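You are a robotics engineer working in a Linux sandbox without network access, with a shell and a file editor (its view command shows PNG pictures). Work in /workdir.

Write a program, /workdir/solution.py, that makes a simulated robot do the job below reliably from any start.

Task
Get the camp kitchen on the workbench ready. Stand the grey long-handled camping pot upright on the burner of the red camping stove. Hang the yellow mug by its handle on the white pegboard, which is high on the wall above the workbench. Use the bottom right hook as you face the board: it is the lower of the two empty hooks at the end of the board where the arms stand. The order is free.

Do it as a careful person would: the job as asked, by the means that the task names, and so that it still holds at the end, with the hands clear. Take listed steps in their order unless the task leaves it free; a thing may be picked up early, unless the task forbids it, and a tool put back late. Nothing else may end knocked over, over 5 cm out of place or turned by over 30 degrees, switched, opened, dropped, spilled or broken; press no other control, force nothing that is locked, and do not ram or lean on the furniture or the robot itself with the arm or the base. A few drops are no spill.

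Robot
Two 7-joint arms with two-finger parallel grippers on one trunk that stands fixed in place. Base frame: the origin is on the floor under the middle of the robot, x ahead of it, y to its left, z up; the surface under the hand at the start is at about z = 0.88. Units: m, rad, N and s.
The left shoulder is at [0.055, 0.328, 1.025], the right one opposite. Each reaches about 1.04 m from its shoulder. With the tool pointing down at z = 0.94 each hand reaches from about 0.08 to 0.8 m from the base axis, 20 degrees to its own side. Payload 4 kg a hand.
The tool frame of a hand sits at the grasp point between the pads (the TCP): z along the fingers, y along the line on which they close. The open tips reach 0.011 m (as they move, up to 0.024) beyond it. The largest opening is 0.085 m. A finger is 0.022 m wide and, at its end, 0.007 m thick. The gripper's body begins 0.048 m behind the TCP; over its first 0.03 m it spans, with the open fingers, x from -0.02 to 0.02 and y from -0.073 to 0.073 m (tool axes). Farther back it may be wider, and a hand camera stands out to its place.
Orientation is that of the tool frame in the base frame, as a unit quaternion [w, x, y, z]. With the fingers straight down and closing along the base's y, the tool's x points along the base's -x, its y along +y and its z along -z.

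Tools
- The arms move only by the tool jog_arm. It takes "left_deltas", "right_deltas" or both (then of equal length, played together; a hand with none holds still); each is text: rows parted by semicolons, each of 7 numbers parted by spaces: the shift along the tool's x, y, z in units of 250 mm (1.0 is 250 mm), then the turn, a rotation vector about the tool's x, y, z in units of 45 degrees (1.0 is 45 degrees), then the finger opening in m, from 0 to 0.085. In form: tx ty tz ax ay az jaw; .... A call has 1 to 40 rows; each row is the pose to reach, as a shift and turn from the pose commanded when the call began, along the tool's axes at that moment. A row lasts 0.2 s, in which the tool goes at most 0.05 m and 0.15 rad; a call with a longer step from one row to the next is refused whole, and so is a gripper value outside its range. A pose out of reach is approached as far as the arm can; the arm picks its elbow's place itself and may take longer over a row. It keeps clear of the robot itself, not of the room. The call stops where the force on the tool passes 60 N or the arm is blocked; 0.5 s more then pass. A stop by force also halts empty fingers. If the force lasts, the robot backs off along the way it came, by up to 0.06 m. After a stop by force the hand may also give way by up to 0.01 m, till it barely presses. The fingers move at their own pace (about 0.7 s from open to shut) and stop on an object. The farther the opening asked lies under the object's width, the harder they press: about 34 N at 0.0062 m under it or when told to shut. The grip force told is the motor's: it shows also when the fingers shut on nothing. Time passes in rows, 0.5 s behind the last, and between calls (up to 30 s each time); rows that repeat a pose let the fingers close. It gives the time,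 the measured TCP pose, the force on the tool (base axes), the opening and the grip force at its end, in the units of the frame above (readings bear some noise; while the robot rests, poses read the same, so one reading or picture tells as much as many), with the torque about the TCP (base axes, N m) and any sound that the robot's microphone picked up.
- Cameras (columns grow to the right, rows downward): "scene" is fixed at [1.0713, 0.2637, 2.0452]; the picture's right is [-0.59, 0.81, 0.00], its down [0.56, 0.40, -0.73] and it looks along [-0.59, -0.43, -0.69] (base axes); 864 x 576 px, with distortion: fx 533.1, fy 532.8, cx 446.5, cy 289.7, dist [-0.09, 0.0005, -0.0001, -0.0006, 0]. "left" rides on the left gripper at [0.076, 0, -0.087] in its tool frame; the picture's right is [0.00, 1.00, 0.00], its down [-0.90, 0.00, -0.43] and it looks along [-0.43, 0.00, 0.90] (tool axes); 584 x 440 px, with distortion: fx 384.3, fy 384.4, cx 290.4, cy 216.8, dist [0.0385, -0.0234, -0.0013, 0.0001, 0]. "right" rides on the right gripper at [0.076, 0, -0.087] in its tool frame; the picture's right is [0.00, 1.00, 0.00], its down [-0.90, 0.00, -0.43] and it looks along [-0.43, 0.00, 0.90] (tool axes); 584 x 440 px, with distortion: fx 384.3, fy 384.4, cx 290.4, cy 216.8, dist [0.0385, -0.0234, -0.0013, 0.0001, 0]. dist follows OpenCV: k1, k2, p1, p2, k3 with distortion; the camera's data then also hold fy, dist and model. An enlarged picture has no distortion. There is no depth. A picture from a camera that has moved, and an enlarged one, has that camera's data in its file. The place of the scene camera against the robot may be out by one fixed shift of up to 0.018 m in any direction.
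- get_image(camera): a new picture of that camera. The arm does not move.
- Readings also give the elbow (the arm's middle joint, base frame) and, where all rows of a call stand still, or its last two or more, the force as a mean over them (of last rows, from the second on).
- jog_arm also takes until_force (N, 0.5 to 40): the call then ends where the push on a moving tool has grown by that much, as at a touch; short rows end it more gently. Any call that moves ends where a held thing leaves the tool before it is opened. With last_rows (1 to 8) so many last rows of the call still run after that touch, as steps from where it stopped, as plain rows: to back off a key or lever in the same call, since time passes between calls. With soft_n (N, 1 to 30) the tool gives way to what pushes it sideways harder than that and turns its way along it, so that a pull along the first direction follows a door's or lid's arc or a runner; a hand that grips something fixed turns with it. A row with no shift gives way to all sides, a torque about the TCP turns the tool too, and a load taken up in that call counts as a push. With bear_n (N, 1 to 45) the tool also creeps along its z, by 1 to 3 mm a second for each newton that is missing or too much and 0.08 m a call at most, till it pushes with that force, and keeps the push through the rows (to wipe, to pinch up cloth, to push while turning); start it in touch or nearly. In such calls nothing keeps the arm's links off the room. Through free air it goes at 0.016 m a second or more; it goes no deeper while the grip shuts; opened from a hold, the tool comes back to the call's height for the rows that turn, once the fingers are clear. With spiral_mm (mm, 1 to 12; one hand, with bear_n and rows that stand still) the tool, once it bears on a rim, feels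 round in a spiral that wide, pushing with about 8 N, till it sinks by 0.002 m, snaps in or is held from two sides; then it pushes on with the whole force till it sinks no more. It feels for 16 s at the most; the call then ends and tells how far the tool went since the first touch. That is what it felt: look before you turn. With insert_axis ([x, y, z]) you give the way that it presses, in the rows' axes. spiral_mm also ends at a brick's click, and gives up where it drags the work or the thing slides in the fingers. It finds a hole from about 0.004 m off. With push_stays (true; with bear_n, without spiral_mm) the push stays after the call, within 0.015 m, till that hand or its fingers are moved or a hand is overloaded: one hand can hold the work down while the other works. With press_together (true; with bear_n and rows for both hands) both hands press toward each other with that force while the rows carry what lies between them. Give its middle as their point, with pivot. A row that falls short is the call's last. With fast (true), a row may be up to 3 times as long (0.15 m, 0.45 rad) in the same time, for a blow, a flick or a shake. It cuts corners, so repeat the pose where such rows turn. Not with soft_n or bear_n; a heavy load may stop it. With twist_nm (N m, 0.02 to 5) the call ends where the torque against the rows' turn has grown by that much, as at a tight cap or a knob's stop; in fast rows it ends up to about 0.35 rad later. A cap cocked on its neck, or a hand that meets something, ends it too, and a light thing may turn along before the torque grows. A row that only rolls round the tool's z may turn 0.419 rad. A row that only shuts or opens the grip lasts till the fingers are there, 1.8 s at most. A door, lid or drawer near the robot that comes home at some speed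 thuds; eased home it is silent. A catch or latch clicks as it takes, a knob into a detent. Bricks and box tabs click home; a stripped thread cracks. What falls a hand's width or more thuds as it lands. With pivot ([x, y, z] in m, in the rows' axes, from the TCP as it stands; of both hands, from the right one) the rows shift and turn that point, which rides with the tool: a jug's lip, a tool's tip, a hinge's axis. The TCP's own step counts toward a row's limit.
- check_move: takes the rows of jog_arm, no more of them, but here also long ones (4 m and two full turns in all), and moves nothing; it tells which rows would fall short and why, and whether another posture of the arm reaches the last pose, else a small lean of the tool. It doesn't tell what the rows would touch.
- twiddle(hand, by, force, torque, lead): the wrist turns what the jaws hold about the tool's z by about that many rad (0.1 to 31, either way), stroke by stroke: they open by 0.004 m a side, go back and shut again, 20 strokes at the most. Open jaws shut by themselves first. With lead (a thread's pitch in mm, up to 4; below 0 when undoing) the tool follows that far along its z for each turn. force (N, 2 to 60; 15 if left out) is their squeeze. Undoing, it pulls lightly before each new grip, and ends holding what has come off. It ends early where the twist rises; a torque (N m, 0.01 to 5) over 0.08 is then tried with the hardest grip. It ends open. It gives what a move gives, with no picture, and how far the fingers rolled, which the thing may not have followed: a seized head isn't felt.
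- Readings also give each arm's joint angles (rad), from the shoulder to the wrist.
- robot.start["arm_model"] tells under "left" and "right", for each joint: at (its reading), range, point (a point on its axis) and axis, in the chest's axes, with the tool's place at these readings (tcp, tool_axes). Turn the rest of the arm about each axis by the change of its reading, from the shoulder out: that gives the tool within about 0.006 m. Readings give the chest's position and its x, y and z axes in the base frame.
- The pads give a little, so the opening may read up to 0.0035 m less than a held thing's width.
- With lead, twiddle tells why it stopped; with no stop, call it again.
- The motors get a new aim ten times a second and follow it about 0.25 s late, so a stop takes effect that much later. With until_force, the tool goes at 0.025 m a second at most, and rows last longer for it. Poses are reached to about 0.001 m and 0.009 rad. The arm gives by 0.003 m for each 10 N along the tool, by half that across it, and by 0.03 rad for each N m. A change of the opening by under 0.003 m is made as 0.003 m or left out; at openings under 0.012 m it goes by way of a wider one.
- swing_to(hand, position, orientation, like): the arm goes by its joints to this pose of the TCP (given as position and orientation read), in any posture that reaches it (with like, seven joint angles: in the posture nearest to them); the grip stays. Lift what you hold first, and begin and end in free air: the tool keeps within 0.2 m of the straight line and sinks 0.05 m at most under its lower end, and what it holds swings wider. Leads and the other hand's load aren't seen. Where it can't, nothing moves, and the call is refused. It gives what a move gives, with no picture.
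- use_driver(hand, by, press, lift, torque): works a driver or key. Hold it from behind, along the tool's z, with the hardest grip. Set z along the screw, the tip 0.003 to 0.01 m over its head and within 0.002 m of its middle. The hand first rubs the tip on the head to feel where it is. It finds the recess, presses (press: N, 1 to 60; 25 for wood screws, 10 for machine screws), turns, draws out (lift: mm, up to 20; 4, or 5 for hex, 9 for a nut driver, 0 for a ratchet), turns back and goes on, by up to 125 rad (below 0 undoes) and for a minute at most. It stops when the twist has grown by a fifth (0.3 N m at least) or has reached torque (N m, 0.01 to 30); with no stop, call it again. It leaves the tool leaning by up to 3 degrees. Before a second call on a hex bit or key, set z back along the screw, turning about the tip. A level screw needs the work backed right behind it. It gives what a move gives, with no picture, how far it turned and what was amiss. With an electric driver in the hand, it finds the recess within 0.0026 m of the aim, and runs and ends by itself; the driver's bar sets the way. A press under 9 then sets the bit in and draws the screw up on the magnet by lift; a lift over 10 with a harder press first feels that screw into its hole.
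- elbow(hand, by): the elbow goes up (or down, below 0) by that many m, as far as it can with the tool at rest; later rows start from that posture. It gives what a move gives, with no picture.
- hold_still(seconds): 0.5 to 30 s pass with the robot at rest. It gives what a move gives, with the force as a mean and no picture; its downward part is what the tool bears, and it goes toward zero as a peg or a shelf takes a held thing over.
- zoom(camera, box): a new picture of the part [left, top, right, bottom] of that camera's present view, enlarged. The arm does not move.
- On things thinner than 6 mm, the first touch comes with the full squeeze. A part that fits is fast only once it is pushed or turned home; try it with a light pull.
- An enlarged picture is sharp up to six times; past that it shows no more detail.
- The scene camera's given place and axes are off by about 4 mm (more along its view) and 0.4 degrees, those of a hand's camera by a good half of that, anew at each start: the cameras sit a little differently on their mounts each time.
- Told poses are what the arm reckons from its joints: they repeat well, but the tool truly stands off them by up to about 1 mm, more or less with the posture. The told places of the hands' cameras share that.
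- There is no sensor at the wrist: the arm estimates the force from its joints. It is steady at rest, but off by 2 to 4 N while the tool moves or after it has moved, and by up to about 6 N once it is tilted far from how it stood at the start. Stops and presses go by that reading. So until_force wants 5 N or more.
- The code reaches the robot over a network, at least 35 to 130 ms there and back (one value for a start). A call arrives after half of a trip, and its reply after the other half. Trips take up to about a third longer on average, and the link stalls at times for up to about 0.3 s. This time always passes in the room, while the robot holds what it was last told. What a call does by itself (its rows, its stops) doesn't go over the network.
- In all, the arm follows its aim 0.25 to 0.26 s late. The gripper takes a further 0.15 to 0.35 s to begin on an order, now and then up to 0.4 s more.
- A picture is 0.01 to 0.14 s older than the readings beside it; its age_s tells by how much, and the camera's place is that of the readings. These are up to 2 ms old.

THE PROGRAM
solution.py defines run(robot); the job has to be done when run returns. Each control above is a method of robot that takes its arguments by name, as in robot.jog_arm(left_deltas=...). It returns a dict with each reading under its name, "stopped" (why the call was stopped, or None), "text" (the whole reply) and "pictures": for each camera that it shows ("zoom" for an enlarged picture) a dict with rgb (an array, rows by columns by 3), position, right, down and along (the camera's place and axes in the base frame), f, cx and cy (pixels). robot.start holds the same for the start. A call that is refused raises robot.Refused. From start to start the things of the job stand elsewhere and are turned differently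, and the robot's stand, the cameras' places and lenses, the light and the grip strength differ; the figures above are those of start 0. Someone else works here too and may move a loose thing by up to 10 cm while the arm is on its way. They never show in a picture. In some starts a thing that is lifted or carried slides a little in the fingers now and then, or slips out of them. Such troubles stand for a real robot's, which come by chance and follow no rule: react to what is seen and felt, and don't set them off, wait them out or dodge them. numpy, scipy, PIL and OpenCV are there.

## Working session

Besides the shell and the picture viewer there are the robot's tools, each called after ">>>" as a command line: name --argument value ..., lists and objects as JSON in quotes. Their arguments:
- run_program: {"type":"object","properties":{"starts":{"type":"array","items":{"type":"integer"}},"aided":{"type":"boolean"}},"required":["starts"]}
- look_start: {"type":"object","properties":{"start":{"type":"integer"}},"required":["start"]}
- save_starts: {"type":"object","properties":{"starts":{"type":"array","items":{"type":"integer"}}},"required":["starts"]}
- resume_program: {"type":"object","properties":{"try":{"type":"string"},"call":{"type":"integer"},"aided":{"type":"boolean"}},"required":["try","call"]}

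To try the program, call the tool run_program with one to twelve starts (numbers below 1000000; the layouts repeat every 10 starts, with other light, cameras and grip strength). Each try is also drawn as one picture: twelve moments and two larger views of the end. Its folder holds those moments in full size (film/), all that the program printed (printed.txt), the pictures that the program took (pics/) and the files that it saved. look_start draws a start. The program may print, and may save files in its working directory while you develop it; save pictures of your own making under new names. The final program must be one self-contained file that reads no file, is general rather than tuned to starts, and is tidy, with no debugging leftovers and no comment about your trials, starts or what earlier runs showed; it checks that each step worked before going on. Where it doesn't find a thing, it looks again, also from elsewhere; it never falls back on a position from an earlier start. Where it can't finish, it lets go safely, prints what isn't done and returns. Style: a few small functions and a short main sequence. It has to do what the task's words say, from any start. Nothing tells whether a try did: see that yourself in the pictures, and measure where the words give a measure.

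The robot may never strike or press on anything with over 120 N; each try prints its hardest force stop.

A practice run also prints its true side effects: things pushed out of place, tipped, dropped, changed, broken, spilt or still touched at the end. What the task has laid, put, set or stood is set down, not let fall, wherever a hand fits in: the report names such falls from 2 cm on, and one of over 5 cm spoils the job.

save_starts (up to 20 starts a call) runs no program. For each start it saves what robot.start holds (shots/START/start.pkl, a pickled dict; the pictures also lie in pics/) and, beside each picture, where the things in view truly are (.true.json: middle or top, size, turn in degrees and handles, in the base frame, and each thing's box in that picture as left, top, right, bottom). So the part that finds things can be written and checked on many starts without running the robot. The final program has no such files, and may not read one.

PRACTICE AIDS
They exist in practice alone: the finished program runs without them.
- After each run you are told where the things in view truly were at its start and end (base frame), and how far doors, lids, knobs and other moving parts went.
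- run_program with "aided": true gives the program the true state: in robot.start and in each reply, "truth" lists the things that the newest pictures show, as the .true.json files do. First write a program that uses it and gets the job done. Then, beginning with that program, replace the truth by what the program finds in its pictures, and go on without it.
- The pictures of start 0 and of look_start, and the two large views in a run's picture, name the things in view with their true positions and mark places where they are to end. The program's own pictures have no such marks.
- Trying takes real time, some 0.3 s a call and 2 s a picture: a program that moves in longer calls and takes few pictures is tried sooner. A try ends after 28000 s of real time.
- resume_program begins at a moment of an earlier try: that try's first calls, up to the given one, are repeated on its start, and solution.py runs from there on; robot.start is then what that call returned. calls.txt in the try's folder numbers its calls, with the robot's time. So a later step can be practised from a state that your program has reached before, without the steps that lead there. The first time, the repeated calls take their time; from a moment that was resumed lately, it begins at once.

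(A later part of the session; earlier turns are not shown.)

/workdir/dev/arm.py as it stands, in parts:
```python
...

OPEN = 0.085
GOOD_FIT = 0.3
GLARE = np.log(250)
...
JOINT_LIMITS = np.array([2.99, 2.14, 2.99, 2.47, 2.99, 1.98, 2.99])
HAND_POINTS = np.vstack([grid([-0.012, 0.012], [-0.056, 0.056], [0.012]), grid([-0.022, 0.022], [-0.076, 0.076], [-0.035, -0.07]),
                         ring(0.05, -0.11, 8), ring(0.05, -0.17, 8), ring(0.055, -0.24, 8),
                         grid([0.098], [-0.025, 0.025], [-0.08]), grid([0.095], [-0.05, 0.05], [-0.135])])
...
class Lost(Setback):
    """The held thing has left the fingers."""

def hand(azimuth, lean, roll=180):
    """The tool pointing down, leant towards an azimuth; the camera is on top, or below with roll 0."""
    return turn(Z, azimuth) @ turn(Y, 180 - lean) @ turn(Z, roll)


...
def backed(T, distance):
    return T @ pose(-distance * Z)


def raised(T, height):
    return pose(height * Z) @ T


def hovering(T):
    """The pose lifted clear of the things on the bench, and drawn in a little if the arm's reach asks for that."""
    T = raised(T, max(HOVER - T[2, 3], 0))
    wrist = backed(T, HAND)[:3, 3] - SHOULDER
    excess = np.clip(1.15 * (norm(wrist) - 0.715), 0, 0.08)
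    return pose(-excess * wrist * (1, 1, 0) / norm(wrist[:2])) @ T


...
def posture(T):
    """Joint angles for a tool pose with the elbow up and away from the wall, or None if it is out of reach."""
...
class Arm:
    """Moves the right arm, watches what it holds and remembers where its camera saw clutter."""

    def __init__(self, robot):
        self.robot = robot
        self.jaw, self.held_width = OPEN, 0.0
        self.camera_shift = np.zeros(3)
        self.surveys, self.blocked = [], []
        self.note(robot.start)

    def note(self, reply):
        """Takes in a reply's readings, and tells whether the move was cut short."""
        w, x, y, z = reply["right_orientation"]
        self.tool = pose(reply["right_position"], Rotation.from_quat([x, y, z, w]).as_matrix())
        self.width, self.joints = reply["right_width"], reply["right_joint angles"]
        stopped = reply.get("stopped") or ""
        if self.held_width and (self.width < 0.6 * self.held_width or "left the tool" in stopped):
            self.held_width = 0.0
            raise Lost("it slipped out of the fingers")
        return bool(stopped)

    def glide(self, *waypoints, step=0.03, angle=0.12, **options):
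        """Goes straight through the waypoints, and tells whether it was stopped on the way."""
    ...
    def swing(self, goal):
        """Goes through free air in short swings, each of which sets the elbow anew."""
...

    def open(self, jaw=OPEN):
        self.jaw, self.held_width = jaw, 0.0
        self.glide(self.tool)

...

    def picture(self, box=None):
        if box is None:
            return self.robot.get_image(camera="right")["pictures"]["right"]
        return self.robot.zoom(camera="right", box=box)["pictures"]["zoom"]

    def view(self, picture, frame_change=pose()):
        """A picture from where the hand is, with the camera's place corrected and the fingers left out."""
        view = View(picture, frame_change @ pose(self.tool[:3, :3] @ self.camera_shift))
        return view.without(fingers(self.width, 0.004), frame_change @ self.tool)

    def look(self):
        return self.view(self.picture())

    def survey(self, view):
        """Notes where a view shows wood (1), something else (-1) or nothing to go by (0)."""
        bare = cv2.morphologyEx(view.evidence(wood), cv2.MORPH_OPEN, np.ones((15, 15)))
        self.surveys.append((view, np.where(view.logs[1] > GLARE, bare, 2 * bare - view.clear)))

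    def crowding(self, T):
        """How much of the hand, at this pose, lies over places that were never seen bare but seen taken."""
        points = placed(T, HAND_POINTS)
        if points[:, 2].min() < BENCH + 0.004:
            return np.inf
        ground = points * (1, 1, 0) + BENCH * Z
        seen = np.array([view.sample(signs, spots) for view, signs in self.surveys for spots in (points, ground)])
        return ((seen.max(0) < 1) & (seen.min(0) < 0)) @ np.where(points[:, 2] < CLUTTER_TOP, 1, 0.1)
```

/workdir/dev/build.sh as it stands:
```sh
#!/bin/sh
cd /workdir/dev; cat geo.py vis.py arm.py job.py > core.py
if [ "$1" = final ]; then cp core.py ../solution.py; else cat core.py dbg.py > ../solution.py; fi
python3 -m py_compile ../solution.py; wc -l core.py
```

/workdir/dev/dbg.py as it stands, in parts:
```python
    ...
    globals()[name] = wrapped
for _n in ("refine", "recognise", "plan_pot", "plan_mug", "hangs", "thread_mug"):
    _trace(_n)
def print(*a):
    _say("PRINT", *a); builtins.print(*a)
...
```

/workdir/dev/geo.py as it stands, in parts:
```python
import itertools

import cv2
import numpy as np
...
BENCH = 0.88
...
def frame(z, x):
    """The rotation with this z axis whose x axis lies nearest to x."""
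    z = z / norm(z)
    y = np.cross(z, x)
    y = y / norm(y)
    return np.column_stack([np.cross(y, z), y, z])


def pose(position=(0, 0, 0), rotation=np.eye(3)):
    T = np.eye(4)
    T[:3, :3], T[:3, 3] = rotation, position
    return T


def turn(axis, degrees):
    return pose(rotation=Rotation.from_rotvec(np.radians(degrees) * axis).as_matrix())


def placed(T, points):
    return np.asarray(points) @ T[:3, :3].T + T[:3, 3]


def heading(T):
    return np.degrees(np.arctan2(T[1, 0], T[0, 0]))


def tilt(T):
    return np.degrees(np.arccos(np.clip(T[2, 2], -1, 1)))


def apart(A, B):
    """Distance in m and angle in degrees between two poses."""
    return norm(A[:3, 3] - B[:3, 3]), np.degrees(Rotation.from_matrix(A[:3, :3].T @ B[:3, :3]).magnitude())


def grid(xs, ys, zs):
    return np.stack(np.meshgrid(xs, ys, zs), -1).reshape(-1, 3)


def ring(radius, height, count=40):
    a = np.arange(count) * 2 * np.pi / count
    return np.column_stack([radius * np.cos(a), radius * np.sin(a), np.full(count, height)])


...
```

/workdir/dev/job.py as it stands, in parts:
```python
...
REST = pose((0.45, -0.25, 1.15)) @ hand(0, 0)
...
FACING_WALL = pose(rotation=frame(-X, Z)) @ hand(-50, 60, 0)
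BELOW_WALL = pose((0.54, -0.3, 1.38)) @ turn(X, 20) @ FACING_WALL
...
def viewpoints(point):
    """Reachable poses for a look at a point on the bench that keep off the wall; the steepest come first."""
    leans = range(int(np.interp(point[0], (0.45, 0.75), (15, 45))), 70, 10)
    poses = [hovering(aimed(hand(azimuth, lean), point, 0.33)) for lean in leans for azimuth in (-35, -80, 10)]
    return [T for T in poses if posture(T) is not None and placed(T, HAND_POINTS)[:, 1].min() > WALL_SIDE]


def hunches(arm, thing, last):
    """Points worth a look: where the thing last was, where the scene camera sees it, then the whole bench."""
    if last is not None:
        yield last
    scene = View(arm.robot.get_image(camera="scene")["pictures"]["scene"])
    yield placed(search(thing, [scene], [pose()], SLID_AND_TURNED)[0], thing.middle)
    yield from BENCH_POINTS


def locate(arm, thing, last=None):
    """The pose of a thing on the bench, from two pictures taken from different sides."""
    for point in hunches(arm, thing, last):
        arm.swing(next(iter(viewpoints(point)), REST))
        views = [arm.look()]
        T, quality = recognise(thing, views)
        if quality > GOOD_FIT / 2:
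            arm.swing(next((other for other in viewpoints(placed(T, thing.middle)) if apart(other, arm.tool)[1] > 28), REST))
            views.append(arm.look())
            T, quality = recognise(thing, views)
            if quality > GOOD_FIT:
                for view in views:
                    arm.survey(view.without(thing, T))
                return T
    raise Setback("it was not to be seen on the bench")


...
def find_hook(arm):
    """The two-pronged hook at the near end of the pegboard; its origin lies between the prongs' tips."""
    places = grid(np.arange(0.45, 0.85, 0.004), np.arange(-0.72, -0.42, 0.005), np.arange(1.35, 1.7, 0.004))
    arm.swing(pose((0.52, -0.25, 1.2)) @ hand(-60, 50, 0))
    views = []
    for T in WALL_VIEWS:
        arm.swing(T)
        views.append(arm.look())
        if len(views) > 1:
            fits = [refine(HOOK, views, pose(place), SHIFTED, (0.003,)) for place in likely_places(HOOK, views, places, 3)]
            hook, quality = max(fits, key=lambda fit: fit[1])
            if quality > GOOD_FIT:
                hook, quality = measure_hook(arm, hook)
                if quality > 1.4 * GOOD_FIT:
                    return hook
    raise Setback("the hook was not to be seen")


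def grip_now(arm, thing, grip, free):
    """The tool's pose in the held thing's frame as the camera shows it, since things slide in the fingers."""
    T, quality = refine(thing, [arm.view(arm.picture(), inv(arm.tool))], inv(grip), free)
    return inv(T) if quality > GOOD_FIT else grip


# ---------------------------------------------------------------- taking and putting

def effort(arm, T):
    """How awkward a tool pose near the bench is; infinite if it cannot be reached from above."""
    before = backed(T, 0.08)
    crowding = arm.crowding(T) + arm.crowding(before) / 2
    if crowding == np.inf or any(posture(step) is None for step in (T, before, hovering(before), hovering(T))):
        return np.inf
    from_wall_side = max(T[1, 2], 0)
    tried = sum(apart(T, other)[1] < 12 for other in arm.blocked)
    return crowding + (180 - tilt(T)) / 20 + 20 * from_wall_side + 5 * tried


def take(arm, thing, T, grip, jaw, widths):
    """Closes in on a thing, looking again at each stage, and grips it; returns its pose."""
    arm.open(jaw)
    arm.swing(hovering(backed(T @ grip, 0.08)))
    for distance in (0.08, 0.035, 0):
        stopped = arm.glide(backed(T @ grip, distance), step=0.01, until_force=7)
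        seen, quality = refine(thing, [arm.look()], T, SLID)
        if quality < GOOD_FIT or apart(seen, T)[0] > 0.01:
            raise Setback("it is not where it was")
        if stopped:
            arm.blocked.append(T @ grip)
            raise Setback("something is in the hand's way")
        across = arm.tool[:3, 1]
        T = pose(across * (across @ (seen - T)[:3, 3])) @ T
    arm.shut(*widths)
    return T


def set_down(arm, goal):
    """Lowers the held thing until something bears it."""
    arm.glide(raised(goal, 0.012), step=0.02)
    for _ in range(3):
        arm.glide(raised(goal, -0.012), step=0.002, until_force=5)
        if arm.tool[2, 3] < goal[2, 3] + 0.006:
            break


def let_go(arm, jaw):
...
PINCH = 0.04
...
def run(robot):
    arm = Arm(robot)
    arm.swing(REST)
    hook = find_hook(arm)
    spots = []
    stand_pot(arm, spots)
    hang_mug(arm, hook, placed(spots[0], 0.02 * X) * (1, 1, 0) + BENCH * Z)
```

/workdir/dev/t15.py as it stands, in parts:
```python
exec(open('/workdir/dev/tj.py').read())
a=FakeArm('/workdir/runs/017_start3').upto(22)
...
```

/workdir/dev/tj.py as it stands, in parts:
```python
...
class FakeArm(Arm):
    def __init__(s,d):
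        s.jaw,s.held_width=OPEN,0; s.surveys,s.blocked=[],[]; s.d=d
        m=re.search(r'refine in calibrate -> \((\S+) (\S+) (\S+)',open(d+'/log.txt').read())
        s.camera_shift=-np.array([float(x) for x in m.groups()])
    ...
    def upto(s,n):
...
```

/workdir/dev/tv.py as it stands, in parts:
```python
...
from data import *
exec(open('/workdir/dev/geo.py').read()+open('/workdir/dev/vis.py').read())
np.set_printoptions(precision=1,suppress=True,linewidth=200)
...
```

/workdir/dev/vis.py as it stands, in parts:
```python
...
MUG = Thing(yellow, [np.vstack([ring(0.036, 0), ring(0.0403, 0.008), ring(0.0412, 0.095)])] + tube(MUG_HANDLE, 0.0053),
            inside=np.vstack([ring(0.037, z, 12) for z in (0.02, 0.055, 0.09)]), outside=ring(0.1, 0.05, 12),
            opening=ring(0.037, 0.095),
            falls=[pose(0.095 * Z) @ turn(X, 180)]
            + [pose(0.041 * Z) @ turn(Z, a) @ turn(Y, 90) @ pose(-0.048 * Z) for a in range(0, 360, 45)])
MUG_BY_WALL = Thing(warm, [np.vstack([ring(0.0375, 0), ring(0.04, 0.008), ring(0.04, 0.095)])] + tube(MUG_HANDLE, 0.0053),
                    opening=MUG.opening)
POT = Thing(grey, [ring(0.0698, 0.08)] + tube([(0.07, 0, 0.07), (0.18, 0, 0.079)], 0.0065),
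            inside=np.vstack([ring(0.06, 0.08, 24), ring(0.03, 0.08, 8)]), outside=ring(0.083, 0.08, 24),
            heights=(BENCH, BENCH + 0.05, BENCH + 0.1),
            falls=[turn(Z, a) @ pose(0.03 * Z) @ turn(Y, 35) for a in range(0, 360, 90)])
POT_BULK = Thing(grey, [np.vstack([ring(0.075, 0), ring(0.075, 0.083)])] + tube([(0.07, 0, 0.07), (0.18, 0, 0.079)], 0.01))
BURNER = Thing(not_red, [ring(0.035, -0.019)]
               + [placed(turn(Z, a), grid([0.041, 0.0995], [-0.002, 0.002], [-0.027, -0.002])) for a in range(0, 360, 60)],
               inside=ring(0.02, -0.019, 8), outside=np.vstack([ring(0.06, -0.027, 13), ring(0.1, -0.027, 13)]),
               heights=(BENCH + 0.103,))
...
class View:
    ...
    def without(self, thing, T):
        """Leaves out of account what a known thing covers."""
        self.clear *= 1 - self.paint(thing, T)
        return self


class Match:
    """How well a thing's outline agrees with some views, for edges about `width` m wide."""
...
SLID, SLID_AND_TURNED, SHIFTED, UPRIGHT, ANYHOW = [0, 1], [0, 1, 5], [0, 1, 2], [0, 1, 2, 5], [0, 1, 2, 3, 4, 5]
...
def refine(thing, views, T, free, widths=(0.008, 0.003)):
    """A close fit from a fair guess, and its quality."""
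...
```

```bash
cd /workdir; mkdir -p dev/old; cp dev/arm.py dev/job.py dev/vis.py dev/geo.py dev/old/; python3 - <<'E'
import re
p='/workdir/dev/geo.py'; s=open(p).read()
s=s.replace('''import itertools

import cv2''','''"""Stands the camping pot on the stove's burner and hangs the mug on the pegboard, with the right arm.

Things are found by fitting their outlines to pictures of the hand camera. Poses are 4 x 4 matrices; those
of the pot and the mug have their origin in the middle of the bottom and their x axis towards the handle.
"""
from collections import defaultdict
from contextlib import suppress

import cv2''')
open(p,'w').write(s)

p='/workdir/dev/arm.py'; s=open(p).read()
s=s.replace('''OPEN = 0.085
''','''OPEN, PINCH = 0.085, 0.04
HELD_WIDTHS = {OPEN: (0.07, 0.083), PINCH: (0.001, 0.014)}
''')
a=s.index('HAND_POINTS = '); b=s.index('def hand(')
s=s[:a]+'''HAND_POINTS = {jaw: np.vstack([grid([-0.012, 0.012], [-jaw / 2 - 0.014, jaw / 2 + 0.014], [0.012]),
                               grid([-0.022, 0.022], [-jaw / 4 - 0.055, jaw / 4 + 0.055], [-0.035, -0.07]),
                               ring(0.05, -0.11, 8), ring(0.05, -0.17, 8), ring(0.055, -0.24, 8),
                               grid([0.098], [-0.025, 0.025], [-0.08]), grid([0.095], [-0.05, 0.05], [-0.135])])
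               for jaw in (OPEN, PINCH)}


class Setback(Exception):
    """A step went wrong in a way that a new look and a new try may mend."""


class Hopeless(Exception):
    """A step cannot be done."""


'''+s[b:]
s=s.replace('''    """Moves the right arm, watches what it holds and remembers where its camera saw clutter."""''','''    """Moves the right arm, watches what it holds and remembers what its camera saw."""''')
s=s.replace('''        self.jaw, self.held_width = OPEN, 0.0
        self.camera_shift = np.zeros(3)
        self.surveys, self.blocked = [], []
''','''        self.jaw, self.opening, self.taken_at = OPEN, OPEN, None
        self.camera_shift = np.zeros(3)
        self.surveys, self.failed_grips, self.places = [], [], defaultdict(list)
''')
s=s.replace('''        if self.held_width and (self.width < 0.6 * self.held_width or "left the tool" in stopped):
            self.held_width = 0.0
            raise Lost("it slipped out of the fingers")
''','''        if self.taken_at is not None and (self.width < 0.8 * HELD_WIDTHS[self.opening][0] or "left the tool" in stopped):
            self.taken_at = None
            raise Setback("it slipped out of the fingers")
''')
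a=s.index('    def open('); b=s.index('    def picture(')
s=s[:a]+'''    def open(self, opening):
        self.jaw, self.opening, self.taken_at = opening, opening, None
        self.glide(self.tool)

    def shut(self):
        self.jaw = 0.0
        self.glide(self.tool)
        narrowest, widest = HELD_WIDTHS[self.opening]
        if not narrowest < self.width < widest:
            raise Setback("the fingers did not close on it")
        self.taken_at = self.tool

'''+s[b:]
s=s.replace('''    def crowding(self, T):''','''    def crowding(self, T, opening):''').replace("points = placed(T, HAND_POINTS)\n","points = placed(T, HAND_POINTS[opening])\n")
open(p,'w').write(s)

p='/workdir/dev/job.py'; s=open(p).read()
s=s.replace("placed(T, HAND_POINTS)[","placed(T, HAND_POINTS[OPEN])[")
s=s.replace('''def hunches(arm, thing, last):''','''def hunches(arm, thing):''').replace('''    if last is not None:
        yield last
''','''    for T in arm.places[thing][-1:]:
        yield placed(T, thing.middle)
''').replace("def locate(arm, thing, last=None):","def locate(arm, thing):").replace("hunches(arm, thing, last):","hunches(arm, thing):")
s=s.replace('''                    arm.survey(view.without(thing, T))
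                return T
    raise Setback("it was not to be seen on the bench")''','''                    arm.survey(view.without(thing, T))
                arm.places[thing].append(T)
                return T
    raise Hopeless("it was not to be seen on the bench")''')
s=s.replace('''raise Setback("the hook was not to be seen")''','''raise Hopeless("it was not to be seen")''')
s=s[:s.index('# ---------------------------------------------------------------- taking and putting')]+'''# ---------------------------------------------------------------- taking and putting

def opening_for(grip):
    """A grip is the tool's pose in the thing's frame: round the body if on its axis, else a pinch on the wall."""
    return PINCH if norm(grip[:2, 3]) > 0.02 else OPEN


def effort(arm, T, grip):
    """How awkward a grip on a thing at T is; infinite if it cannot be reached from above."""
    tool = T @ grip
    before = backed(tool, 0.06)
    crowding = arm.crowding(tool, opening_for(grip)) + arm.crowding(before, opening_for(grip)) / 2
    if crowding == np.inf or any(posture(step) is None for step in (tool, before, hovering(before), hovering(tool))):
        return np.inf
    from_wall_side = max(tool[1, 2], 0)
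    failures = sum(np.all(np.less(apart(tool, other), (0.015, 12))) for other in arm.failed_grips)
    return crowding + (180 - tilt(tool)) / 20 + 20 * from_wall_side + 5 * failures


def plan(arm, T, grips, goals):
    """The easiest grip and goal for moving a thing that is at T; both are offered with costs of their own."""
    grips = [(cost + effort(arm, T, grip), grip) for cost, grip in grips]
    pairs = sorted(((a + b, grip, goal) for a, grip in grips for b, goal in goals), key=lambda pair: pair[0])
    least, best = np.inf, None
    for cost, grip, goal in pairs:
        if cost >= least:
            break
        cost += effort(arm, goal, grip) / 2
        roll = abs(posture(goal @ grip) - posture(T @ grip))[6] if cost < np.inf else np.inf
        if roll < 2.4 and cost + roll / 2 < least:
            least, best = cost + roll / 2, (grip, goal)
    if best is None:
        raise Hopeless("it is out of reach")
    return best


def take(arm, thing, T, grip):
    """Closes in on a thing, looking again at each stage, grips it and lifts it a little."""
    arm.failed_grips.append(T @ grip)
    arm.open(opening_for(grip))
    arm.swing(hovering(backed(T @ grip, 0.06)))
    for distance in (0.06, 0.035, 0):
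        stopped = arm.glide(backed(T @ grip, distance), step=0.01, until_force=7)
        seen, quality = refine(thing, [arm.look()], T, SLID)
        if quality < GOOD_FIT or apart(seen, T)[0] > 0.01:
            raise Setback("it is not where it was")
        if stopped:
            raise Setback("something is in the hand's way")
        across = arm.tool[:3, 1]
        T = pose(across * (across @ (seen - T)[:3, 3])) @ T
    arm.shut()
    arm.failed_grips.pop()
    arm.glide(raised(arm.tool, 0.015), step=0.005)


def set_down(arm, goal):
    """Lowers the held thing until something bears it, and tells whether that was at the tool pose meant."""
    arm.glide(raised(goal, 0.012), step=0.02)
    for _ in range(3):
        touched = arm.glide(raised(goal, -0.02), step=0.002, until_force=5)
        if arm.tool[2, 3] < goal[2, 3] + 0.006:
            return touched
    return False


def let_go(arm):
    """Opens the fingers, draws them back and goes clear of the bench and the wall."""
    arm.open(arm.opening)
    clear = backed(arm.tool, 0.06)
    arm.glide(clear, step=0.01)
    if clear[2, 3] > BELOW_WALL[2, 3]:
        arm.swing(BELOW_WALL)
    else:
        arm.glide(hovering(clear))
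    arm.open(OPEN)


def put(arm, thing, grip, goal, free):
    """Sets the held thing, which is now a little above the goal, down there."""
    if not set_down(arm, goal @ grip_now(arm, thing, grip, free)):
        raise Setback("nothing bore it where it was to stand")
    arm.places[thing].append(goal)
    let_go(arm)


def back_off(arm):
    """After a setback, puts back what the hand still holds and lets go."""
    with suppress(Setback):
        if arm.taken_at is not None:
            arm.swing(hovering(arm.taken_at))
    with suppress(Setback):
        if arm.taken_at is not None:
            set_down(arm, arm.taken_at)
    with suppress(Setback):
        let_go(arm)


# ---------------------------------------------------------------- the pot

POT_GRIPS = [(abs(around) / 25 + (around < 0), turn(Z, around) @ pose((0.0685, 0, 0.057)) @ hand(way, lean))
             for around in (36, -36, 72, -72, 120, -120) for way in (-90, 90) for lean in (0, 15, 30)]


def follow_burner(arm, pot):
    """The burner's pose, at or near where it was, from a picture in which the pot may hide its middle."""
    burner = arm.places[BURNER][-1]
    views = [arm.look().without(POT_BULK, pot)]
    shifts = np.arange(-0.12, 0.12, 0.006)
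    guesses = [pose(shift) @ burner for shift in grid(shifts, shifts, [0])]
    for guess in (burner, max(guesses, key=Match(BURNER, views, burner[:3, 3], 0.008).score)):
        seen, quality = refine(BURNER, views, guess, SLID)
        if quality > GOOD_FIT / 2:
            return seen
    return locate(arm, BURNER)


def stand_pot(arm):
    """Tells whether the pot stands on the burner, and puts it there if not, with its handle turned from the aisle."""
    pot = locate(arm, POT)
    burner = follow_burner(arm, pot) if arm.places[BURNER] and pot[2, 3] > BENCH + 0.05 else locate(arm, BURNER)
    if tilt(pot) < 5 and apart(pot, burner)[0] < 0.015:
        return True
    goals = [(abs(degrees - 170) / 25, pose(burner[:3, 3]) @ turn(Z, degrees)) for degrees in range(-10, 211, 20)]
    grip, goal = plan(arm, pot, POT_GRIPS, goals)
    take(arm, POT, pot, grip)
    handle_drawn_back = pose(-0.025 * pot[:3, 0] * (1, 1, 0)) @ arm.tool
    over = raised(goal, 0.03) @ grip
    turned = pose(handle_drawn_back[:3, 3] * (1, 1, 0) + max(over[2, 3], arm.tool[2, 3]) * Z, over[:3, :3])
    arm.glide(handle_drawn_back, turned, over, step=0.025)
    put(arm, POT, grip, goal, [0, 2, 3, 4])
    return False


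# ---------------------------------------------------------------- the mug

HANDLE_BAR = np.array([0.0713, 0, 0.05])
HANG_GRIP = pose(0.075 * Z) @ hand(-50, 60, 0)
MUG_GRIPS = [(0, pose(np.interp(lean, (65, 115), (0.075, 0.025)) * Z) @ hand(around, lean, roll))
             for around in range(-50, 51, 10) for lean in (20, 30, 35, 40, 45, 50, 60, 75, 90, 105, 120, 135) for roll in (0, 180)]
MUG_GRIPS += [(8, turn(Z, around) @ pose((0.038, 0, 0.09)) @ backed(hand(way, lean), 0.002))
              for around in range(45, 316, 15) for way in (-90, 90) for lean in (15, 30)]
THREADING = [(0.02, 0.026, 30), (-0.003, 0.017, 30), (-0.022, -0.001, 30), (-0.032, -0.001, 0)]


def mug_goals(arm, mug, room):
    """Poses in the free room for the mug, the cheaper the nearer they bring it to being taken for hanging."""
    stands = [(offset * 20 + abs(degrees + 30) / 10, pose(room + offset * X) @ turn(Z, degrees))
              for offset in (0.02, 0.04, 0.06) for degrees in range(-210, 150, 15)]
    goals = [(cost + min(effort(arm, T, HANG_GRIP), 15), T) for cost, T in stands]
    if tilt(mug) > 45:
        lying = pose(0.041 * Z, frame(mug[:3, 2] * (1, 1, 0) + 1e-6 * X, mug[:3, 0])) @ pose(-0.048 * Z)
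        goals += [(45, pose(room + 0.03 * X) @ turn(Z, degrees) @ lying) for degrees in range(0, 360, 30)]
    return goals


def move_mug(arm, mug, room):
    """Takes the mug over the things on the bench and sets it down, turned for the hanging grip."""
    grip, goal = plan(arm, mug, MUG_GRIPS, mug_goals(arm, mug, room))
    take(arm, MUG, mug, grip)
    arm.glide(hovering(arm.tool), hovering(goal @ grip), raised(goal, 0.035) @ grip, step=0.04)
    put(arm, MUG, grip, goal, [0, 2, 4] if opening_for(grip) == OPEN else ANYHOW)


def at_hook(hook, out, up, lean):
    """The mug's pose with its handle's bar so far out from and above the prongs' tips."""
    return hook @ pose((0, out, up)) @ turn(X, lean) @ pose(rotation=frame(-X, Z)) @ pose(-HANDLE_BAR)


def thread_mug(arm, hook):
    """Slips the held mug's handle over the prongs, and tells whether they then bear it."""
    arm.swing(at_hook(hook, 0.05, 0.03, 30) @ HANG_GRIP)
    grip = grip_now(arm, MUG_BY_WALL, HANG_GRIP, [0, 2, 4])
    way = [at_hook(hook, 0.05, 0.03, 30) @ grip]
    arm.glide(way[0])
    for station in THREADING:
        if arm.glide(at_hook(hook, *station) @ grip, step=0.005, angle=0.06, until_force=6):
            break
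        way.append(arm.tool)
    else:
        if arm.glide(raised(arm.tool, -0.02), step=0.001, until_force=5):
            return True
    arm.glide(*way[::-1], step=0.005, angle=0.06)
    return False


def hangs(arm, hook):
    """Whether the camera shows the mug with its handle over the prongs."""
    mug, quality = refine(MUG_BY_WALL, [arm.look()], at_hook(hook, -0.032, -0.012, 0), ANYHOW)
    return quality > GOOD_FIT and norm(placed(inv(hook) @ mug, MUG.middle) - (0, -0.04, -0.083)) < 0.035


def hang_mug(arm, hook, room):
    """Hangs the mug and tells so, or first moves it to the free room if it cannot be taken for that as it is."""
    mug = locate(arm, MUG)
    room = (mug if room is None else room)[:3, 3] * (1, 1, 0) + BENCH * Z
    if effort(arm, mug, HANG_GRIP) > 9 or norm(mug[:3, 3] - room) > 0.15:
        move_mug(arm, mug, room)
        return False
    take(arm, MUG, mug, HANG_GRIP)
    arm.glide(hovering(arm.tool), step=0.04)
    arm.swing(pose((0.55, -0.33, 1.4)) @ turn(X, 30) @ FACING_WALL)
    if not any(thread_mug(arm, hook) for _ in range(3)):
        arm.swing(BELOW_WALL)
        raise Setback("its handle did not go over the hook")
    arm.open(OPEN)
    arm.glide(backed(arm.tool, 0.03), step=0.005)
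    arm.glide(backed(arm.tool, 0.08), step=0.02)
    if not hangs(arm, hook):
        raise Setback("it did not stay on the hook")
    arm.swing(BELOW_WALL)
    return True


# ---------------------------------------------------------------- the job

def persist(arm, what, step, *arguments):
    """Repeats a step, each time from a new look, until it has a result; None if it cannot be done."""
    reason = "too many tries went wrong"
    for _ in range(10):
        try:
            result = step(arm, *arguments)
            if result is not False:
                return result
        except (Setback, arm.robot.Refused) as setback:
            print(f"Setback, {what}: {setback}")
            back_off(arm)
        except Hopeless as hopeless:
            reason = hopeless
            break
    print(f"NOT DONE, {what}: {reason}")
    return None


def run(robot):
    arm = Arm(robot)
    hook = persist(arm, "finding the hook", find_hook)
    pot_stands = persist(arm, "standing the pot on the burner", stand_pot)
    if hook is None:
        print("NOT DONE, hanging the mug: the hook was not found")
    else:
        persist(arm, "hanging the mug", hang_mug, hook, arm.places[POT][0] if pot_stands else None)
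    if pot_stands:
        persist(arm, "checking the pot", stand_pot)
'''
s=s.replace('''    arm.swing(pose((0.52, -0.25, 1.2)) @ hand(-60, 50, 0))
''','''    arm.swing(REST)
    arm.swing(pose((0.52, -0.25, 1.2)) @ hand(-60, 50, 0))
''')
open(p,'w').write(s)
p='/workdir/dev/dbg.py'; s=open(p).read()
s=s.replace('"plan_pot", "plan_mug"','"plan"'); open(p,'w').write(s)
p='/workdir/dev/tj.py'; s=open(p).read()
s=s.replace("s.jaw,s.held_width=OPEN,0; s.surveys,s.blocked=[],[]","s.jaw,s.opening,s.taken_at=OPEN,OPEN,None; s.surveys,s.failed_grips,s.places=[],[],defaultdict(list)"); open(p,'w').write(s)
E
sh dev/build.sh; cat > dev/t13.py <<'E'
exec(open('/workdir/dev/tj.py').read())
import time
def az(T): return 'az%.0f lean%.0f roll%s'%(np.degrees(np.arctan2(T[1,2],T[0,2])),180-tilt(T),'top' if T[2,0]>0 else 'below')
for d,dx,dy in (('015_start1',0,0),('017_start12',0,-.05),('017_start3',.05,0),('015_start5',.05,-.1),('017_start7',.05,-.05)):
    a=FakeArm('/workdir/runs/'+d).upto(22); print(d,len(a.surveys))
    o=np.array([dx,dy,0]); pot=pose(o+(.371,-.139,.88))@turn(Z,20); room=pot[:3,3]
    goals = [(abs(degrees - 170) / 25, pose(o+(.515,-.41,.983)) @ turn(Z, degrees)) for degrees in range(-10, 211, 20)]
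    g,goal=plan(a,pot,POT_GRIPS,goals); print(' pot',g[:3,3],heading(g).round(),az(pot@g),heading(goal).round())
    for m in ((.78,-.12,-90),(.758,-.146,-110),(.78,-.09,-90),(.81,-.12,-80),(.75,-.11,-100)):
        mug=pose(o+(*m[:2],.888))@turn(Z,m[2]); t=time.time()
        try:
            g,goal=plan(a,mug,MUG_GRIPS,mug_goals(a,mug,room)); print(' mug',m,'grip',g[:3,3],az(mug@g),'%.1f'%effort(a,mug,g),'goal',goal[:2,3],heading(goal).round(),'hang %.1f'%effort(a,goal,HANG_GRIP),'%.1fs'%(time.time()-t))
        except Hopeless as e: print(m,e)
E
python3 dev/t13.py
```

```text
791 core.py
015_start1 8
 pot [0.06 0.04 0.06] -54.0 az-34 lean0 rolltop -150.0
 mug (0.78, -0.12, -90) grip [0.   0.   0.07] az-50 lean40 rolltop 6.2 goal [ 0.39 -0.14] -30.0 hang 3.0 0.4s
 mug (0.758, -0.146, -110) grip [-0.04 -0.01  0.09] az-5 lean15 rolltop 4.4 goal [ 0.39 -0.14] -30.0 hang 3.0 0.4s
 mug (0.78, -0.09, -90) grip [0.   0.   0.07] az-40 lean35 rolltop 6.9 goal [ 0.39 -0.14] -30.0 hang 3.0 0.4s
 mug (0.81, -0.12, -80) grip [0.   0.   0.07] az-30 lean30 rolltop 5.3 goal [ 0.39 -0.14] -30.0 hang 3.0 0.3s
 mug (0.75, -0.11, -100) grip [0.   0.   0.07] az-50 lean30 rolltop 4.0 goal [ 0.39 -0.14] -30.0 hang 3.0 0.4s
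017_start12 8
 pot [0.06 0.04 0.06] 126.0 az146 lean0 rolltop -150.0
 mug (0.78, -0.12, -90) grip [0.   0.   0.07] az-50 lean30 rolltop 6.6 goal [ 0.39 -0.19] -30.0 hang 3.0 0.4s
 mug (0.758, -0.146, -110) grip [-0.04 -0.    0.09] az-20 lean15 rolltop 3.4 goal [ 0.39 -0.19] -30.0 hang 3.0 0.5s
 mug (0.78, -0.09, -90) grip [0.   0.   0.07] az-50 lean35 rolltop 6.3 goal [ 0.39 -0.19] -30.0 hang 3.0 0.4s
 mug (0.81, -0.12, -80) grip [0.   0.   0.07] az-40 lean30 rolltop 4.8 goal [ 0.39 -0.19] -30.0 hang 3.0 0.4s
 mug (0.75, -0.11, -100) grip [0.   0.   0.07] az-50 lean20 rolltop 4.6 goal [ 0.39 -0.19] -30.0 hang 3.0 0.4s
017_start3 8
 pot [0.06 0.04 0.06] -54.0 az-34 lean0 rolltop -150.0
 mug (0.78, -0.12, -90) grip [-0.04 -0.    0.09] az0 lean30 rolltop 2.8 goal [ 0.44 -0.14] -30.0 hang 3.0 0.4s
 mug (0.758, -0.146, -110) grip [-0.04 -0.01  0.09] az-5 lean30 rolltop 3.4 goal [ 0.44 -0.14] -30.0 hang 3.0 0.3s
 mug (0.78, -0.09, -90) grip [-0.04 -0.    0.09] az0 lean30 rolltop 1.7 goal [ 0.44 -0.14] -30.0 hang 3.0 0.4s
 mug (0.81, -0.12, -80) grip [0.   0.   0.07] az-30 lean40 rolltop 6.5 goal [ 0.44 -0.14] -30.0 hang 3.0 0.3s
 mug (0.75, -0.11, -100) grip [-0.04 -0.    0.09] az-10 lean30 rolltop 3.0 goal [ 0.44 -0.14] -30.0 hang 3.0 0.3s
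015_start5 8
 pot [0.06 0.04 0.06] -54.0 az-34 lean0 rolltop 110.0
 mug (0.78, -0.12, -90) grip [0.   0.   0.07] az-40 lean30 rolltop 7.0 goal [ 0.44 -0.24] -30.0 hang 3.0 0.5s
 mug (0.758, -0.146, -110) grip [0.   0.   0.07] az-60 lean50 rollbelow 6.6 goal [ 0.44 -0.24] 0.0 hang 3.1 0.5s
 mug (0.78, -0.09, -90) grip [0.   0.   0.07] az-40 lean35 rolltop 6.9 goal [ 0.44 -0.24] -45.0 hang 3.0 0.5s
 mug (0.81, -0.12, -80) grip [0.   0.   0.07] az-30 lean30 rolltop 5.3 goal [ 0.44 -0.24] -30.0 hang 3.0 0.3s
 mug (0.75, -0.11, -100) grip [0.   0.   0.07] az-50 lean30 rolltop 4.0 goal [ 0.44 -0.24] -45.0 hang 3.0 0.4s
017_start7 8
 pot [ 0.06 -0.04  0.06] -126.0 az-106 lean0 rolltop 130.0
 mug (0.78, -0.12, -90) grip [ 0.03 -0.03  0.09] az-45 lean30 rolltop 4.1 goal [ 0.44 -0.19] -30.0 hang 3.0 0.5s
 mug (0.758, -0.146, -110) grip [-0.04 -0.01  0.09] az-5 lean30 rolltop 3.2 goal [ 0.44 -0.19] -30.0 hang 3.0 0.3s
 mug (0.78, -0.09, -90) grip [-0.04 -0.    0.09] az0 lean30 rolltop 1.8 goal [ 0.44 -0.19] -30.0 hang 3.0 0.5s
 mug (0.81, -0.12, -80) grip [0.   0.   0.07] az-30 lean35 rolltop 4.6 goal [ 0.44 -0.19] -30.0 hang 3.0 0.3s
 mug (0.75, -0.11, -100) grip [-0.04  0.01  0.09] az-25 lean30 rolltop 2.6 goal [ 0.44 -0.19] -30.0 hang 3.0 0.4s
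```

```bash
cd /workdir; sed -i 's/goals = \[(abs(degrees - 170) \/ 25, pose(burner\[:3, 3\]) @ turn(Z, degrees)) for degrees in range(-10, 211, 20)\]/goals = [((170 - degrees) \/ 30, pose(burner[:3, 3]) @ turn(Z, degrees)) for degrees in range(-10, 171, 20)]/' dev/job.py; sed -i 's/range(-10, 211, 20)/range(-10,171,20)/; s/abs(degrees - 170) \/ 25/(170-degrees)\/30/' dev/t13.py; sh dev/build.sh; python3 dev/t13.py | grep pot
```

```text
791 core.py
 pot [0.06 0.04 0.06] -54.0 az-34 lean0 rolltop 90.0
 pot [0.06 0.04 0.06] -54.0 az-34 lean0 rolltop 110.0
 pot [0.06 0.04 0.06] -54.0 az-34 lean0 rolltop 110.0
 pot [0.06 0.04 0.06] -54.0 az-34 lean0 rolltop 110.0
 pot [ 0.06 -0.04  0.06] -126.0 az-106 lean0 rolltop 130.0
```

>>> run_program --starts '[3,23,22]' --aided true

```text
start 3: the program ran to its end; ended at 265 s after 122 calls; force stops 0; side effects: none; picture: runs/018_start3/film.png
truly, at the start (base frame, m): camping pot middle [0.474, -0.12, 0.923], turned 110.0 degrees; butane table stove trivet top [0.565, -0.41, 0.983], turned 180.0 degrees; mug middle [0.83, -0.139, 0.936], turned -90.0 degrees; bottom right pegboard hook top [0.682, -0.571, 1.553], turned 180.0 degrees; butane table stove knob middle [0.405, -0.271, 0.918], turned to 0.0 degrees (shut 0.0, open 180.0); butane canister middle [0.403, -0.41, 0.922], turned 180.0 degrees; butane table stove canister lock middle [0.383, -0.472, 0.936], slid to 0.0 (shut 0.0, open 0.016); felt pads drawer middle [0.331, -0.562, 1.278], slid to 0.0 (shut 0.0, open 0.105); chalk drawer middle [0.434, -0.562, 1.278], slid to 0.0 (shut 0.0, open 0.105); butane table stove middle [0.52, -0.41, 0.931], turned 180.0 degrees; shims drawer middle [0.228, -0.562, 1.278], slid to 0.0 (shut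 0.0, open 0.105); rivets drawer middle [0.331, -0.562, 1.346], slid to 0.0 (shut 0.0, open 0.105); eyelets drawer middle [0.434, -0.562, 1.346], slid to 0.0 (shut 0.0, open 0.105); cotters drawer middle [0.228, -0.562, 1.346], slid to 0.0 (shut 0.0, open 0.105); empty seltzer can middle [0.63, -0.16, 0.941], turned -20.0 degrees; wire nuts drawer middle [0.331, -0.562, 1.414], slid to 0.0 (shut 0.0, open 0.105)
truly, at the end (base frame, m): camping pot middle [0.547, -0.355, 1.026], turned -159.0 degrees; butane table stove trivet top [0.565, -0.41, 0.983], turned 180.0 degrees; mug middle [0.687, -0.566, 1.509], turned -127.0 degrees; bottom right pegboard hook top [0.682, -0.571, 1.553], turned 180.0 degrees; can crusher lever middle [0.781, -0.329, 1.231], turned to 88.0 degrees (shut 0.0, open 88.0); chalk drawer middle [0.434, -0.562, 1.278], slid to 0.0 (shut 0.0, open 0.105); eyelets drawer middle [0.434, -0.562, 1.346], slid to 0.0 (shut 0.0, open 0.105); fuses drawer middle [0.434, -0.562, 1.414], slid to 0.0 (shut 0.0, open 0.105); can crusher ram middle [0.8, -0.25, 1.108], slid to 0.115 (shut 0.0, open 0.115); felt pads drawer middle [0.331, -0.562, 1.278], slid to 0.0 (shut 0.0, open 0.105); rivets drawer middle [0.331, -0.562, 1.346], slid to 0.0 (shut 0.0, open 0.105); screws drawer middle [0.434, -0.562, 1.482], slid to 0.0 (shut 0.0, open 0.105); wire nuts drawer middle [0.331, -0.562, 1.414], slid to 0.0 (shut 0.0, open 0.105); butane table stove middle [0.52, -0.41, 0.931], turned 180.0 degrees; braces drawer middle [0.434, -0.562, 1.55], slid to 0.0 (shut 0.0, open 0.105); anchors drawer middle [0.331, -0.562, 1.482], slid to 0.0 (shut 0.0, open 0.105)
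truly, parts that move: butane table stove knob turns from 0 (shut) to 180 (open) degrees: 0 at the start, 0 to 0 on the way, 0 at the end; butane table stove canister lock slides from 0 (shut) to 16 (open) mm: 0 at the start, 0 to 0 on the way, 0 at the end; felt pads drawer slides from 0 (shut) to 105 (open) mm: 0 at the start, 0 to 0 on the way, 0 at the end; chalk drawer slides from 0 (shut) to 105 (open) mm: 0 at the start, 0 to 0 on the way, 0 at the end; shims drawer slides from 0 (shut) to 105 (open) mm: 0 at the start, 0 to 0 on the way, 0 at the end; rivets drawer slides from 0 (shut) to 105 (open) mm: 0 at the start, 0 to 0 on the way, 0 at the end; eyelets drawer slides from 0 (shut) to 105 (open) mm: 0 at the start, 0 to 0 on the way, 0 at the end; cotters drawer slides from 0 (shut) to 105 (open) mm: 0 at the start, 0 to 0 on the way, 0 at the end
Setback, hanging the mug: it is not where it was

start 23: the program ran to its end; ended at 237 s after 109 calls; force stops 0; side effects: none; picture: runs/018_start23/film.png
truly, at the start (base frame, m): camping pot middle [0.474, -0.12, 0.923], turned 110.0 degrees; butane table stove trivet top [0.565, -0.41, 0.983], turned 180.0 degrees; mug middle [0.83, -0.139, 0.936], turned -90.0 degrees; bottom right pegboard hook top [0.682, -0.571, 1.553], turned 180.0 degrees; butane table stove knob middle [0.405, -0.271, 0.918], turned to 0.0 degrees (shut 0.0, open 180.0); butane canister middle [0.403, -0.41, 0.922], turned 180.0 degrees; butane table stove canister lock middle [0.383, -0.472, 0.936], slid to 0.0 (shut 0.0, open 0.016); felt pads drawer middle [0.331, -0.562, 1.278], slid to 0.0 (shut 0.0, open 0.105); chalk drawer middle [0.434, -0.562, 1.278], slid to 0.0 (shut 0.0, open 0.105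); butane table stove middle [0.52, -0.41, 0.931], turned 180.0 degrees; shims drawer middle [0.228, -0.562, 1.278], slid to 0.0 (shut 0.0, open 0.105); rivets drawer middle [0.331, -0.562, 1.346], slid to 0.0 (shut 0.0, open 0.105); eyelets drawer middle [0.434, -0.562, 1.346], slid to 0.0 (shut 0.0, open 0.105); cotters drawer middle [0.228, -0.562, 1.346], slid to 0.0 (shut 0.0, open 0.105); empty seltzer can middle [0.63, -0.16, 0.941], turned -20.0 degrees; wire nuts drawer middle [0.331, -0.562, 1.414], slid to 0.0 (shut 0.0, open 0.105)
truly, at the end (base frame, m): camping pot middle [0.549, -0.352, 1.026], turned -158.0 degrees; butane table stove trivet top [0.565, -0.41, 0.983], turned 180.0 degrees; mug middle [0.685, -0.564, 1.509], turned -173.0 degrees; bottom right pegboard hook top [0.682, -0.571, 1.553], turned 180.0 degrees; can crusher lever middle [0.781, -0.329, 1.231], turned to 88.0 degrees (shut 0.0, open 88.0); chalk drawer middle [0.434, -0.562, 1.278], slid to 0.0 (shut 0.0, open 0.105); eyelets drawer middle [0.434, -0.562, 1.346], slid to 0.0 (shut 0.0, open 0.105); can crusher ram middle [0.8, -0.25, 1.108], slid to 0.115 (shut 0.0, open 0.115); fuses drawer middle [0.434, -0.562, 1.414], slid to 0.0 (shut 0.0, open 0.105); felt pads drawer middle [0.331, -0.562, 1.278], slid to 0.0 (shut 0.0, open 0.105); rivets drawer middle [0.331, -0.562, 1.346], slid to 0.0 (shut 0.0, open 0.105); screws drawer middle [0.434, -0.562, 1.482], slid to 0.0 (shut 0.0, open 0.105); wire nuts drawer middle [0.331, -0.562, 1.414], slid to 0.0 (shut 0.0, open 0.105); butane table stove middle [0.52, -0.41, 0.931], turned 180.0 degrees; empty seltzer can middle [0.63, -0.16, 0.941], turned -20.0 degrees; braces drawer middle [0.434, -0.562, 1.55], slid to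 0.0 (shut 0.0, open 0.105)
truly, parts that move: butane table stove knob turns from 0 (shut) to 180 (open) degrees: 0 at the start, 0 to 0 on the way, 0 at the end; butane table stove canister lock slides from 0 (shut) to 16 (open) mm: 0 at the start, 0 to 0 on the way, 0 at the end; felt pads drawer slides from 0 (shut) to 105 (open) mm: 0 at the start, 0 to 0 on the way, 0 at the end; chalk drawer slides from 0 (shut) to 105 (open) mm: 0 at the start, 0 to 0 on the way, 0 at the end; shims drawer slides from 0 (shut) to 105 (open) mm: 0 at the start, 0 to 0 on the way, 0 at the end; rivets drawer slides from 0 (shut) to 105 (open) mm: 0 at the start, 0 to 0 on the way, 0 at the end; eyelets drawer slides from 0 (shut) to 105 (open) mm: 0 at the start, 0 to 0 on the way, 0 at the end; cotters drawer slides from 0 (shut) to 105 (open) mm: 0 at the start, 0 to 0 on the way, 0 at the end

start 22: the program ran to its end; ended at 735 s after 332 calls; force stops 0; side effects: bench can broken; bench can was pushed out of place; bench can was pushed out of place; picture: runs/018_start22/film.png
truly, at the start (base frame, m): camping pot middle [0.424, -0.17, 0.923], turned 110.0 degrees; butane table stove trivet top [0.515, -0.46, 0.983], turned 180.0 degrees; mug middle [0.78, -0.189, 0.936], turned -90.0 degrees; bottom right pegboard hook top [0.632, -0.621, 1.553], turned 180.0 degrees; butane table stove knob middle [0.355, -0.321, 0.918], turned to 0.0 degrees (shut 0.0, open 180.0); butane canister middle [0.353, -0.46, 0.922], turned 180.0 degrees; butane table stove canister lock middle [0.333, -0.522, 0.936], slid to 0.0 (shut 0.0, open 0.016); butane table stove middle [0.47, -0.46, 0.931], turned 180.0 degrees; empty seltzer can middle [0.58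, -0.21, 0.941], turned -20.0 degrees; chalk drawer middle [0.384, -0.612, 1.278], slid to 0.0 (shut 0.0, open 0.105); felt pads drawer middle [0.281, -0.612, 1.278], slid to 0.0 (shut 0.0, open 0.105); empty seltzer can middle [0.58, -0.13, 0.941], turned -90.0 degrees; eyelets drawer middle [0.384, -0.612, 1.346], slid to 0.0 (shut 0.0, open 0.105); rivets drawer middle [0.281, -0.612, 1.346], slid to 0.0 (shut 0.0, open 0.105); shims drawer middle [0.178, -0.612, 1.278], slid to 0.0 (shut 0.0, open 0.105); can crusher lever middle [0.731, -0.379, 1.231], turned to 88.0 degrees (shut 0.0, open 88.0)
truly, at the end (base frame, m): camping pot middle [0.455, -0.451, 1.026], turned -101.0 degrees; butane table stove trivet top [0.515, -0.465, 0.983], turned 179.0 degrees; mug middle [0.637, -0.61, 1.509], turned -108.0 degrees; bottom right pegboard hook top [0.632, -0.621, 1.553], turned 180.0 degrees; chalk drawer middle [0.384, -0.612, 1.278], slid to 0.0 (shut 0.0, open 0.105); felt pads drawer middle [0.281, -0.612, 1.278], slid to 0.0 (shut 0.0, open 0.105); eyelets drawer middle [0.384, -0.612, 1.346], slid to -0.0 (shut 0.0, open 0.105); rivets drawer middle [0.281, -0.612, 1.346], slid to 0.0 (shut 0.0, open 0.105); fuses drawer middle [0.384, -0.612, 1.414], slid to -0.0 (shut 0.0, open 0.105); butane table stove knob middle [0.357, -0.325, 0.918], turned to 0.0 degrees (shut 0.0, open 180.0); butane canister middle [0.353, -0.463, 0.922], turned 179.0 degrees; shims drawer middle [0.178, -0.612, 1.278], slid to 0.0 (shut 0.0, open 0.105); wire nuts drawer middle [0.281, -0.612, 1.414], slid to 0.0 (shut 0.0, open 0.105); butane table stove canister lock middle [0.332, -0.525, 0.936], slid to 0.0 (shut 0.0, open 0.016); butane table stove middle [0.47, -0.465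, 0.931], turned 179.0 degrees; cotters drawer middle [0.178, -0.612, 1.346], slid to 0.0 (shut 0.0, open 0.105)
truly, parts that move: butane table stove knob turns from 0 (shut) to 180 (open) degrees: 0 at the start, 0 to 0 on the way, 0 at the end; butane table stove canister lock slides from 0 (shut) to 16 (open) mm: 0 at the start, 0 to 0 on the way, 0 at the end; chalk drawer slides from 0 (shut) to 105 (open) mm: 0 at the start, 0 to 0 on the way, 0 at the end; felt pads drawer slides from 0 (shut) to 105 (open) mm: 0 at the start, 0 to 0 on the way, 0 at the end; eyelets drawer slides from 0 (shut) to 105 (open) mm: 0 at the start, 0 to 0 on the way, -0 at the end; rivets drawer slides from 0 (shut) to 105 (open) mm: 0 at the start, 0 to 0 on the way, 0 at the end; shims drawer slides from 0 (shut) to 105 (open) mm: 0 at the start, 0 to 0 on the way, 0 at the end; can crusher lever turns from 0 (shut) to 88 (open) degrees: 88 at the start, 88 to 88 on the way, 88 at the end
Setback, standing the pot on the burner: nothing bore it where it was to stand
Setback, standing the pot on the burner: it slipped out of the fingers
Setback, standing the pot on the burner: it slipped out of the fingers
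Setback, standing the pot on the burner: nothing bore it where it was to stand
Setback, standing the pot on the burner: nothing bore it where it was to stand
Setback, hanging the mug: nothing bore it where it was to stand
```

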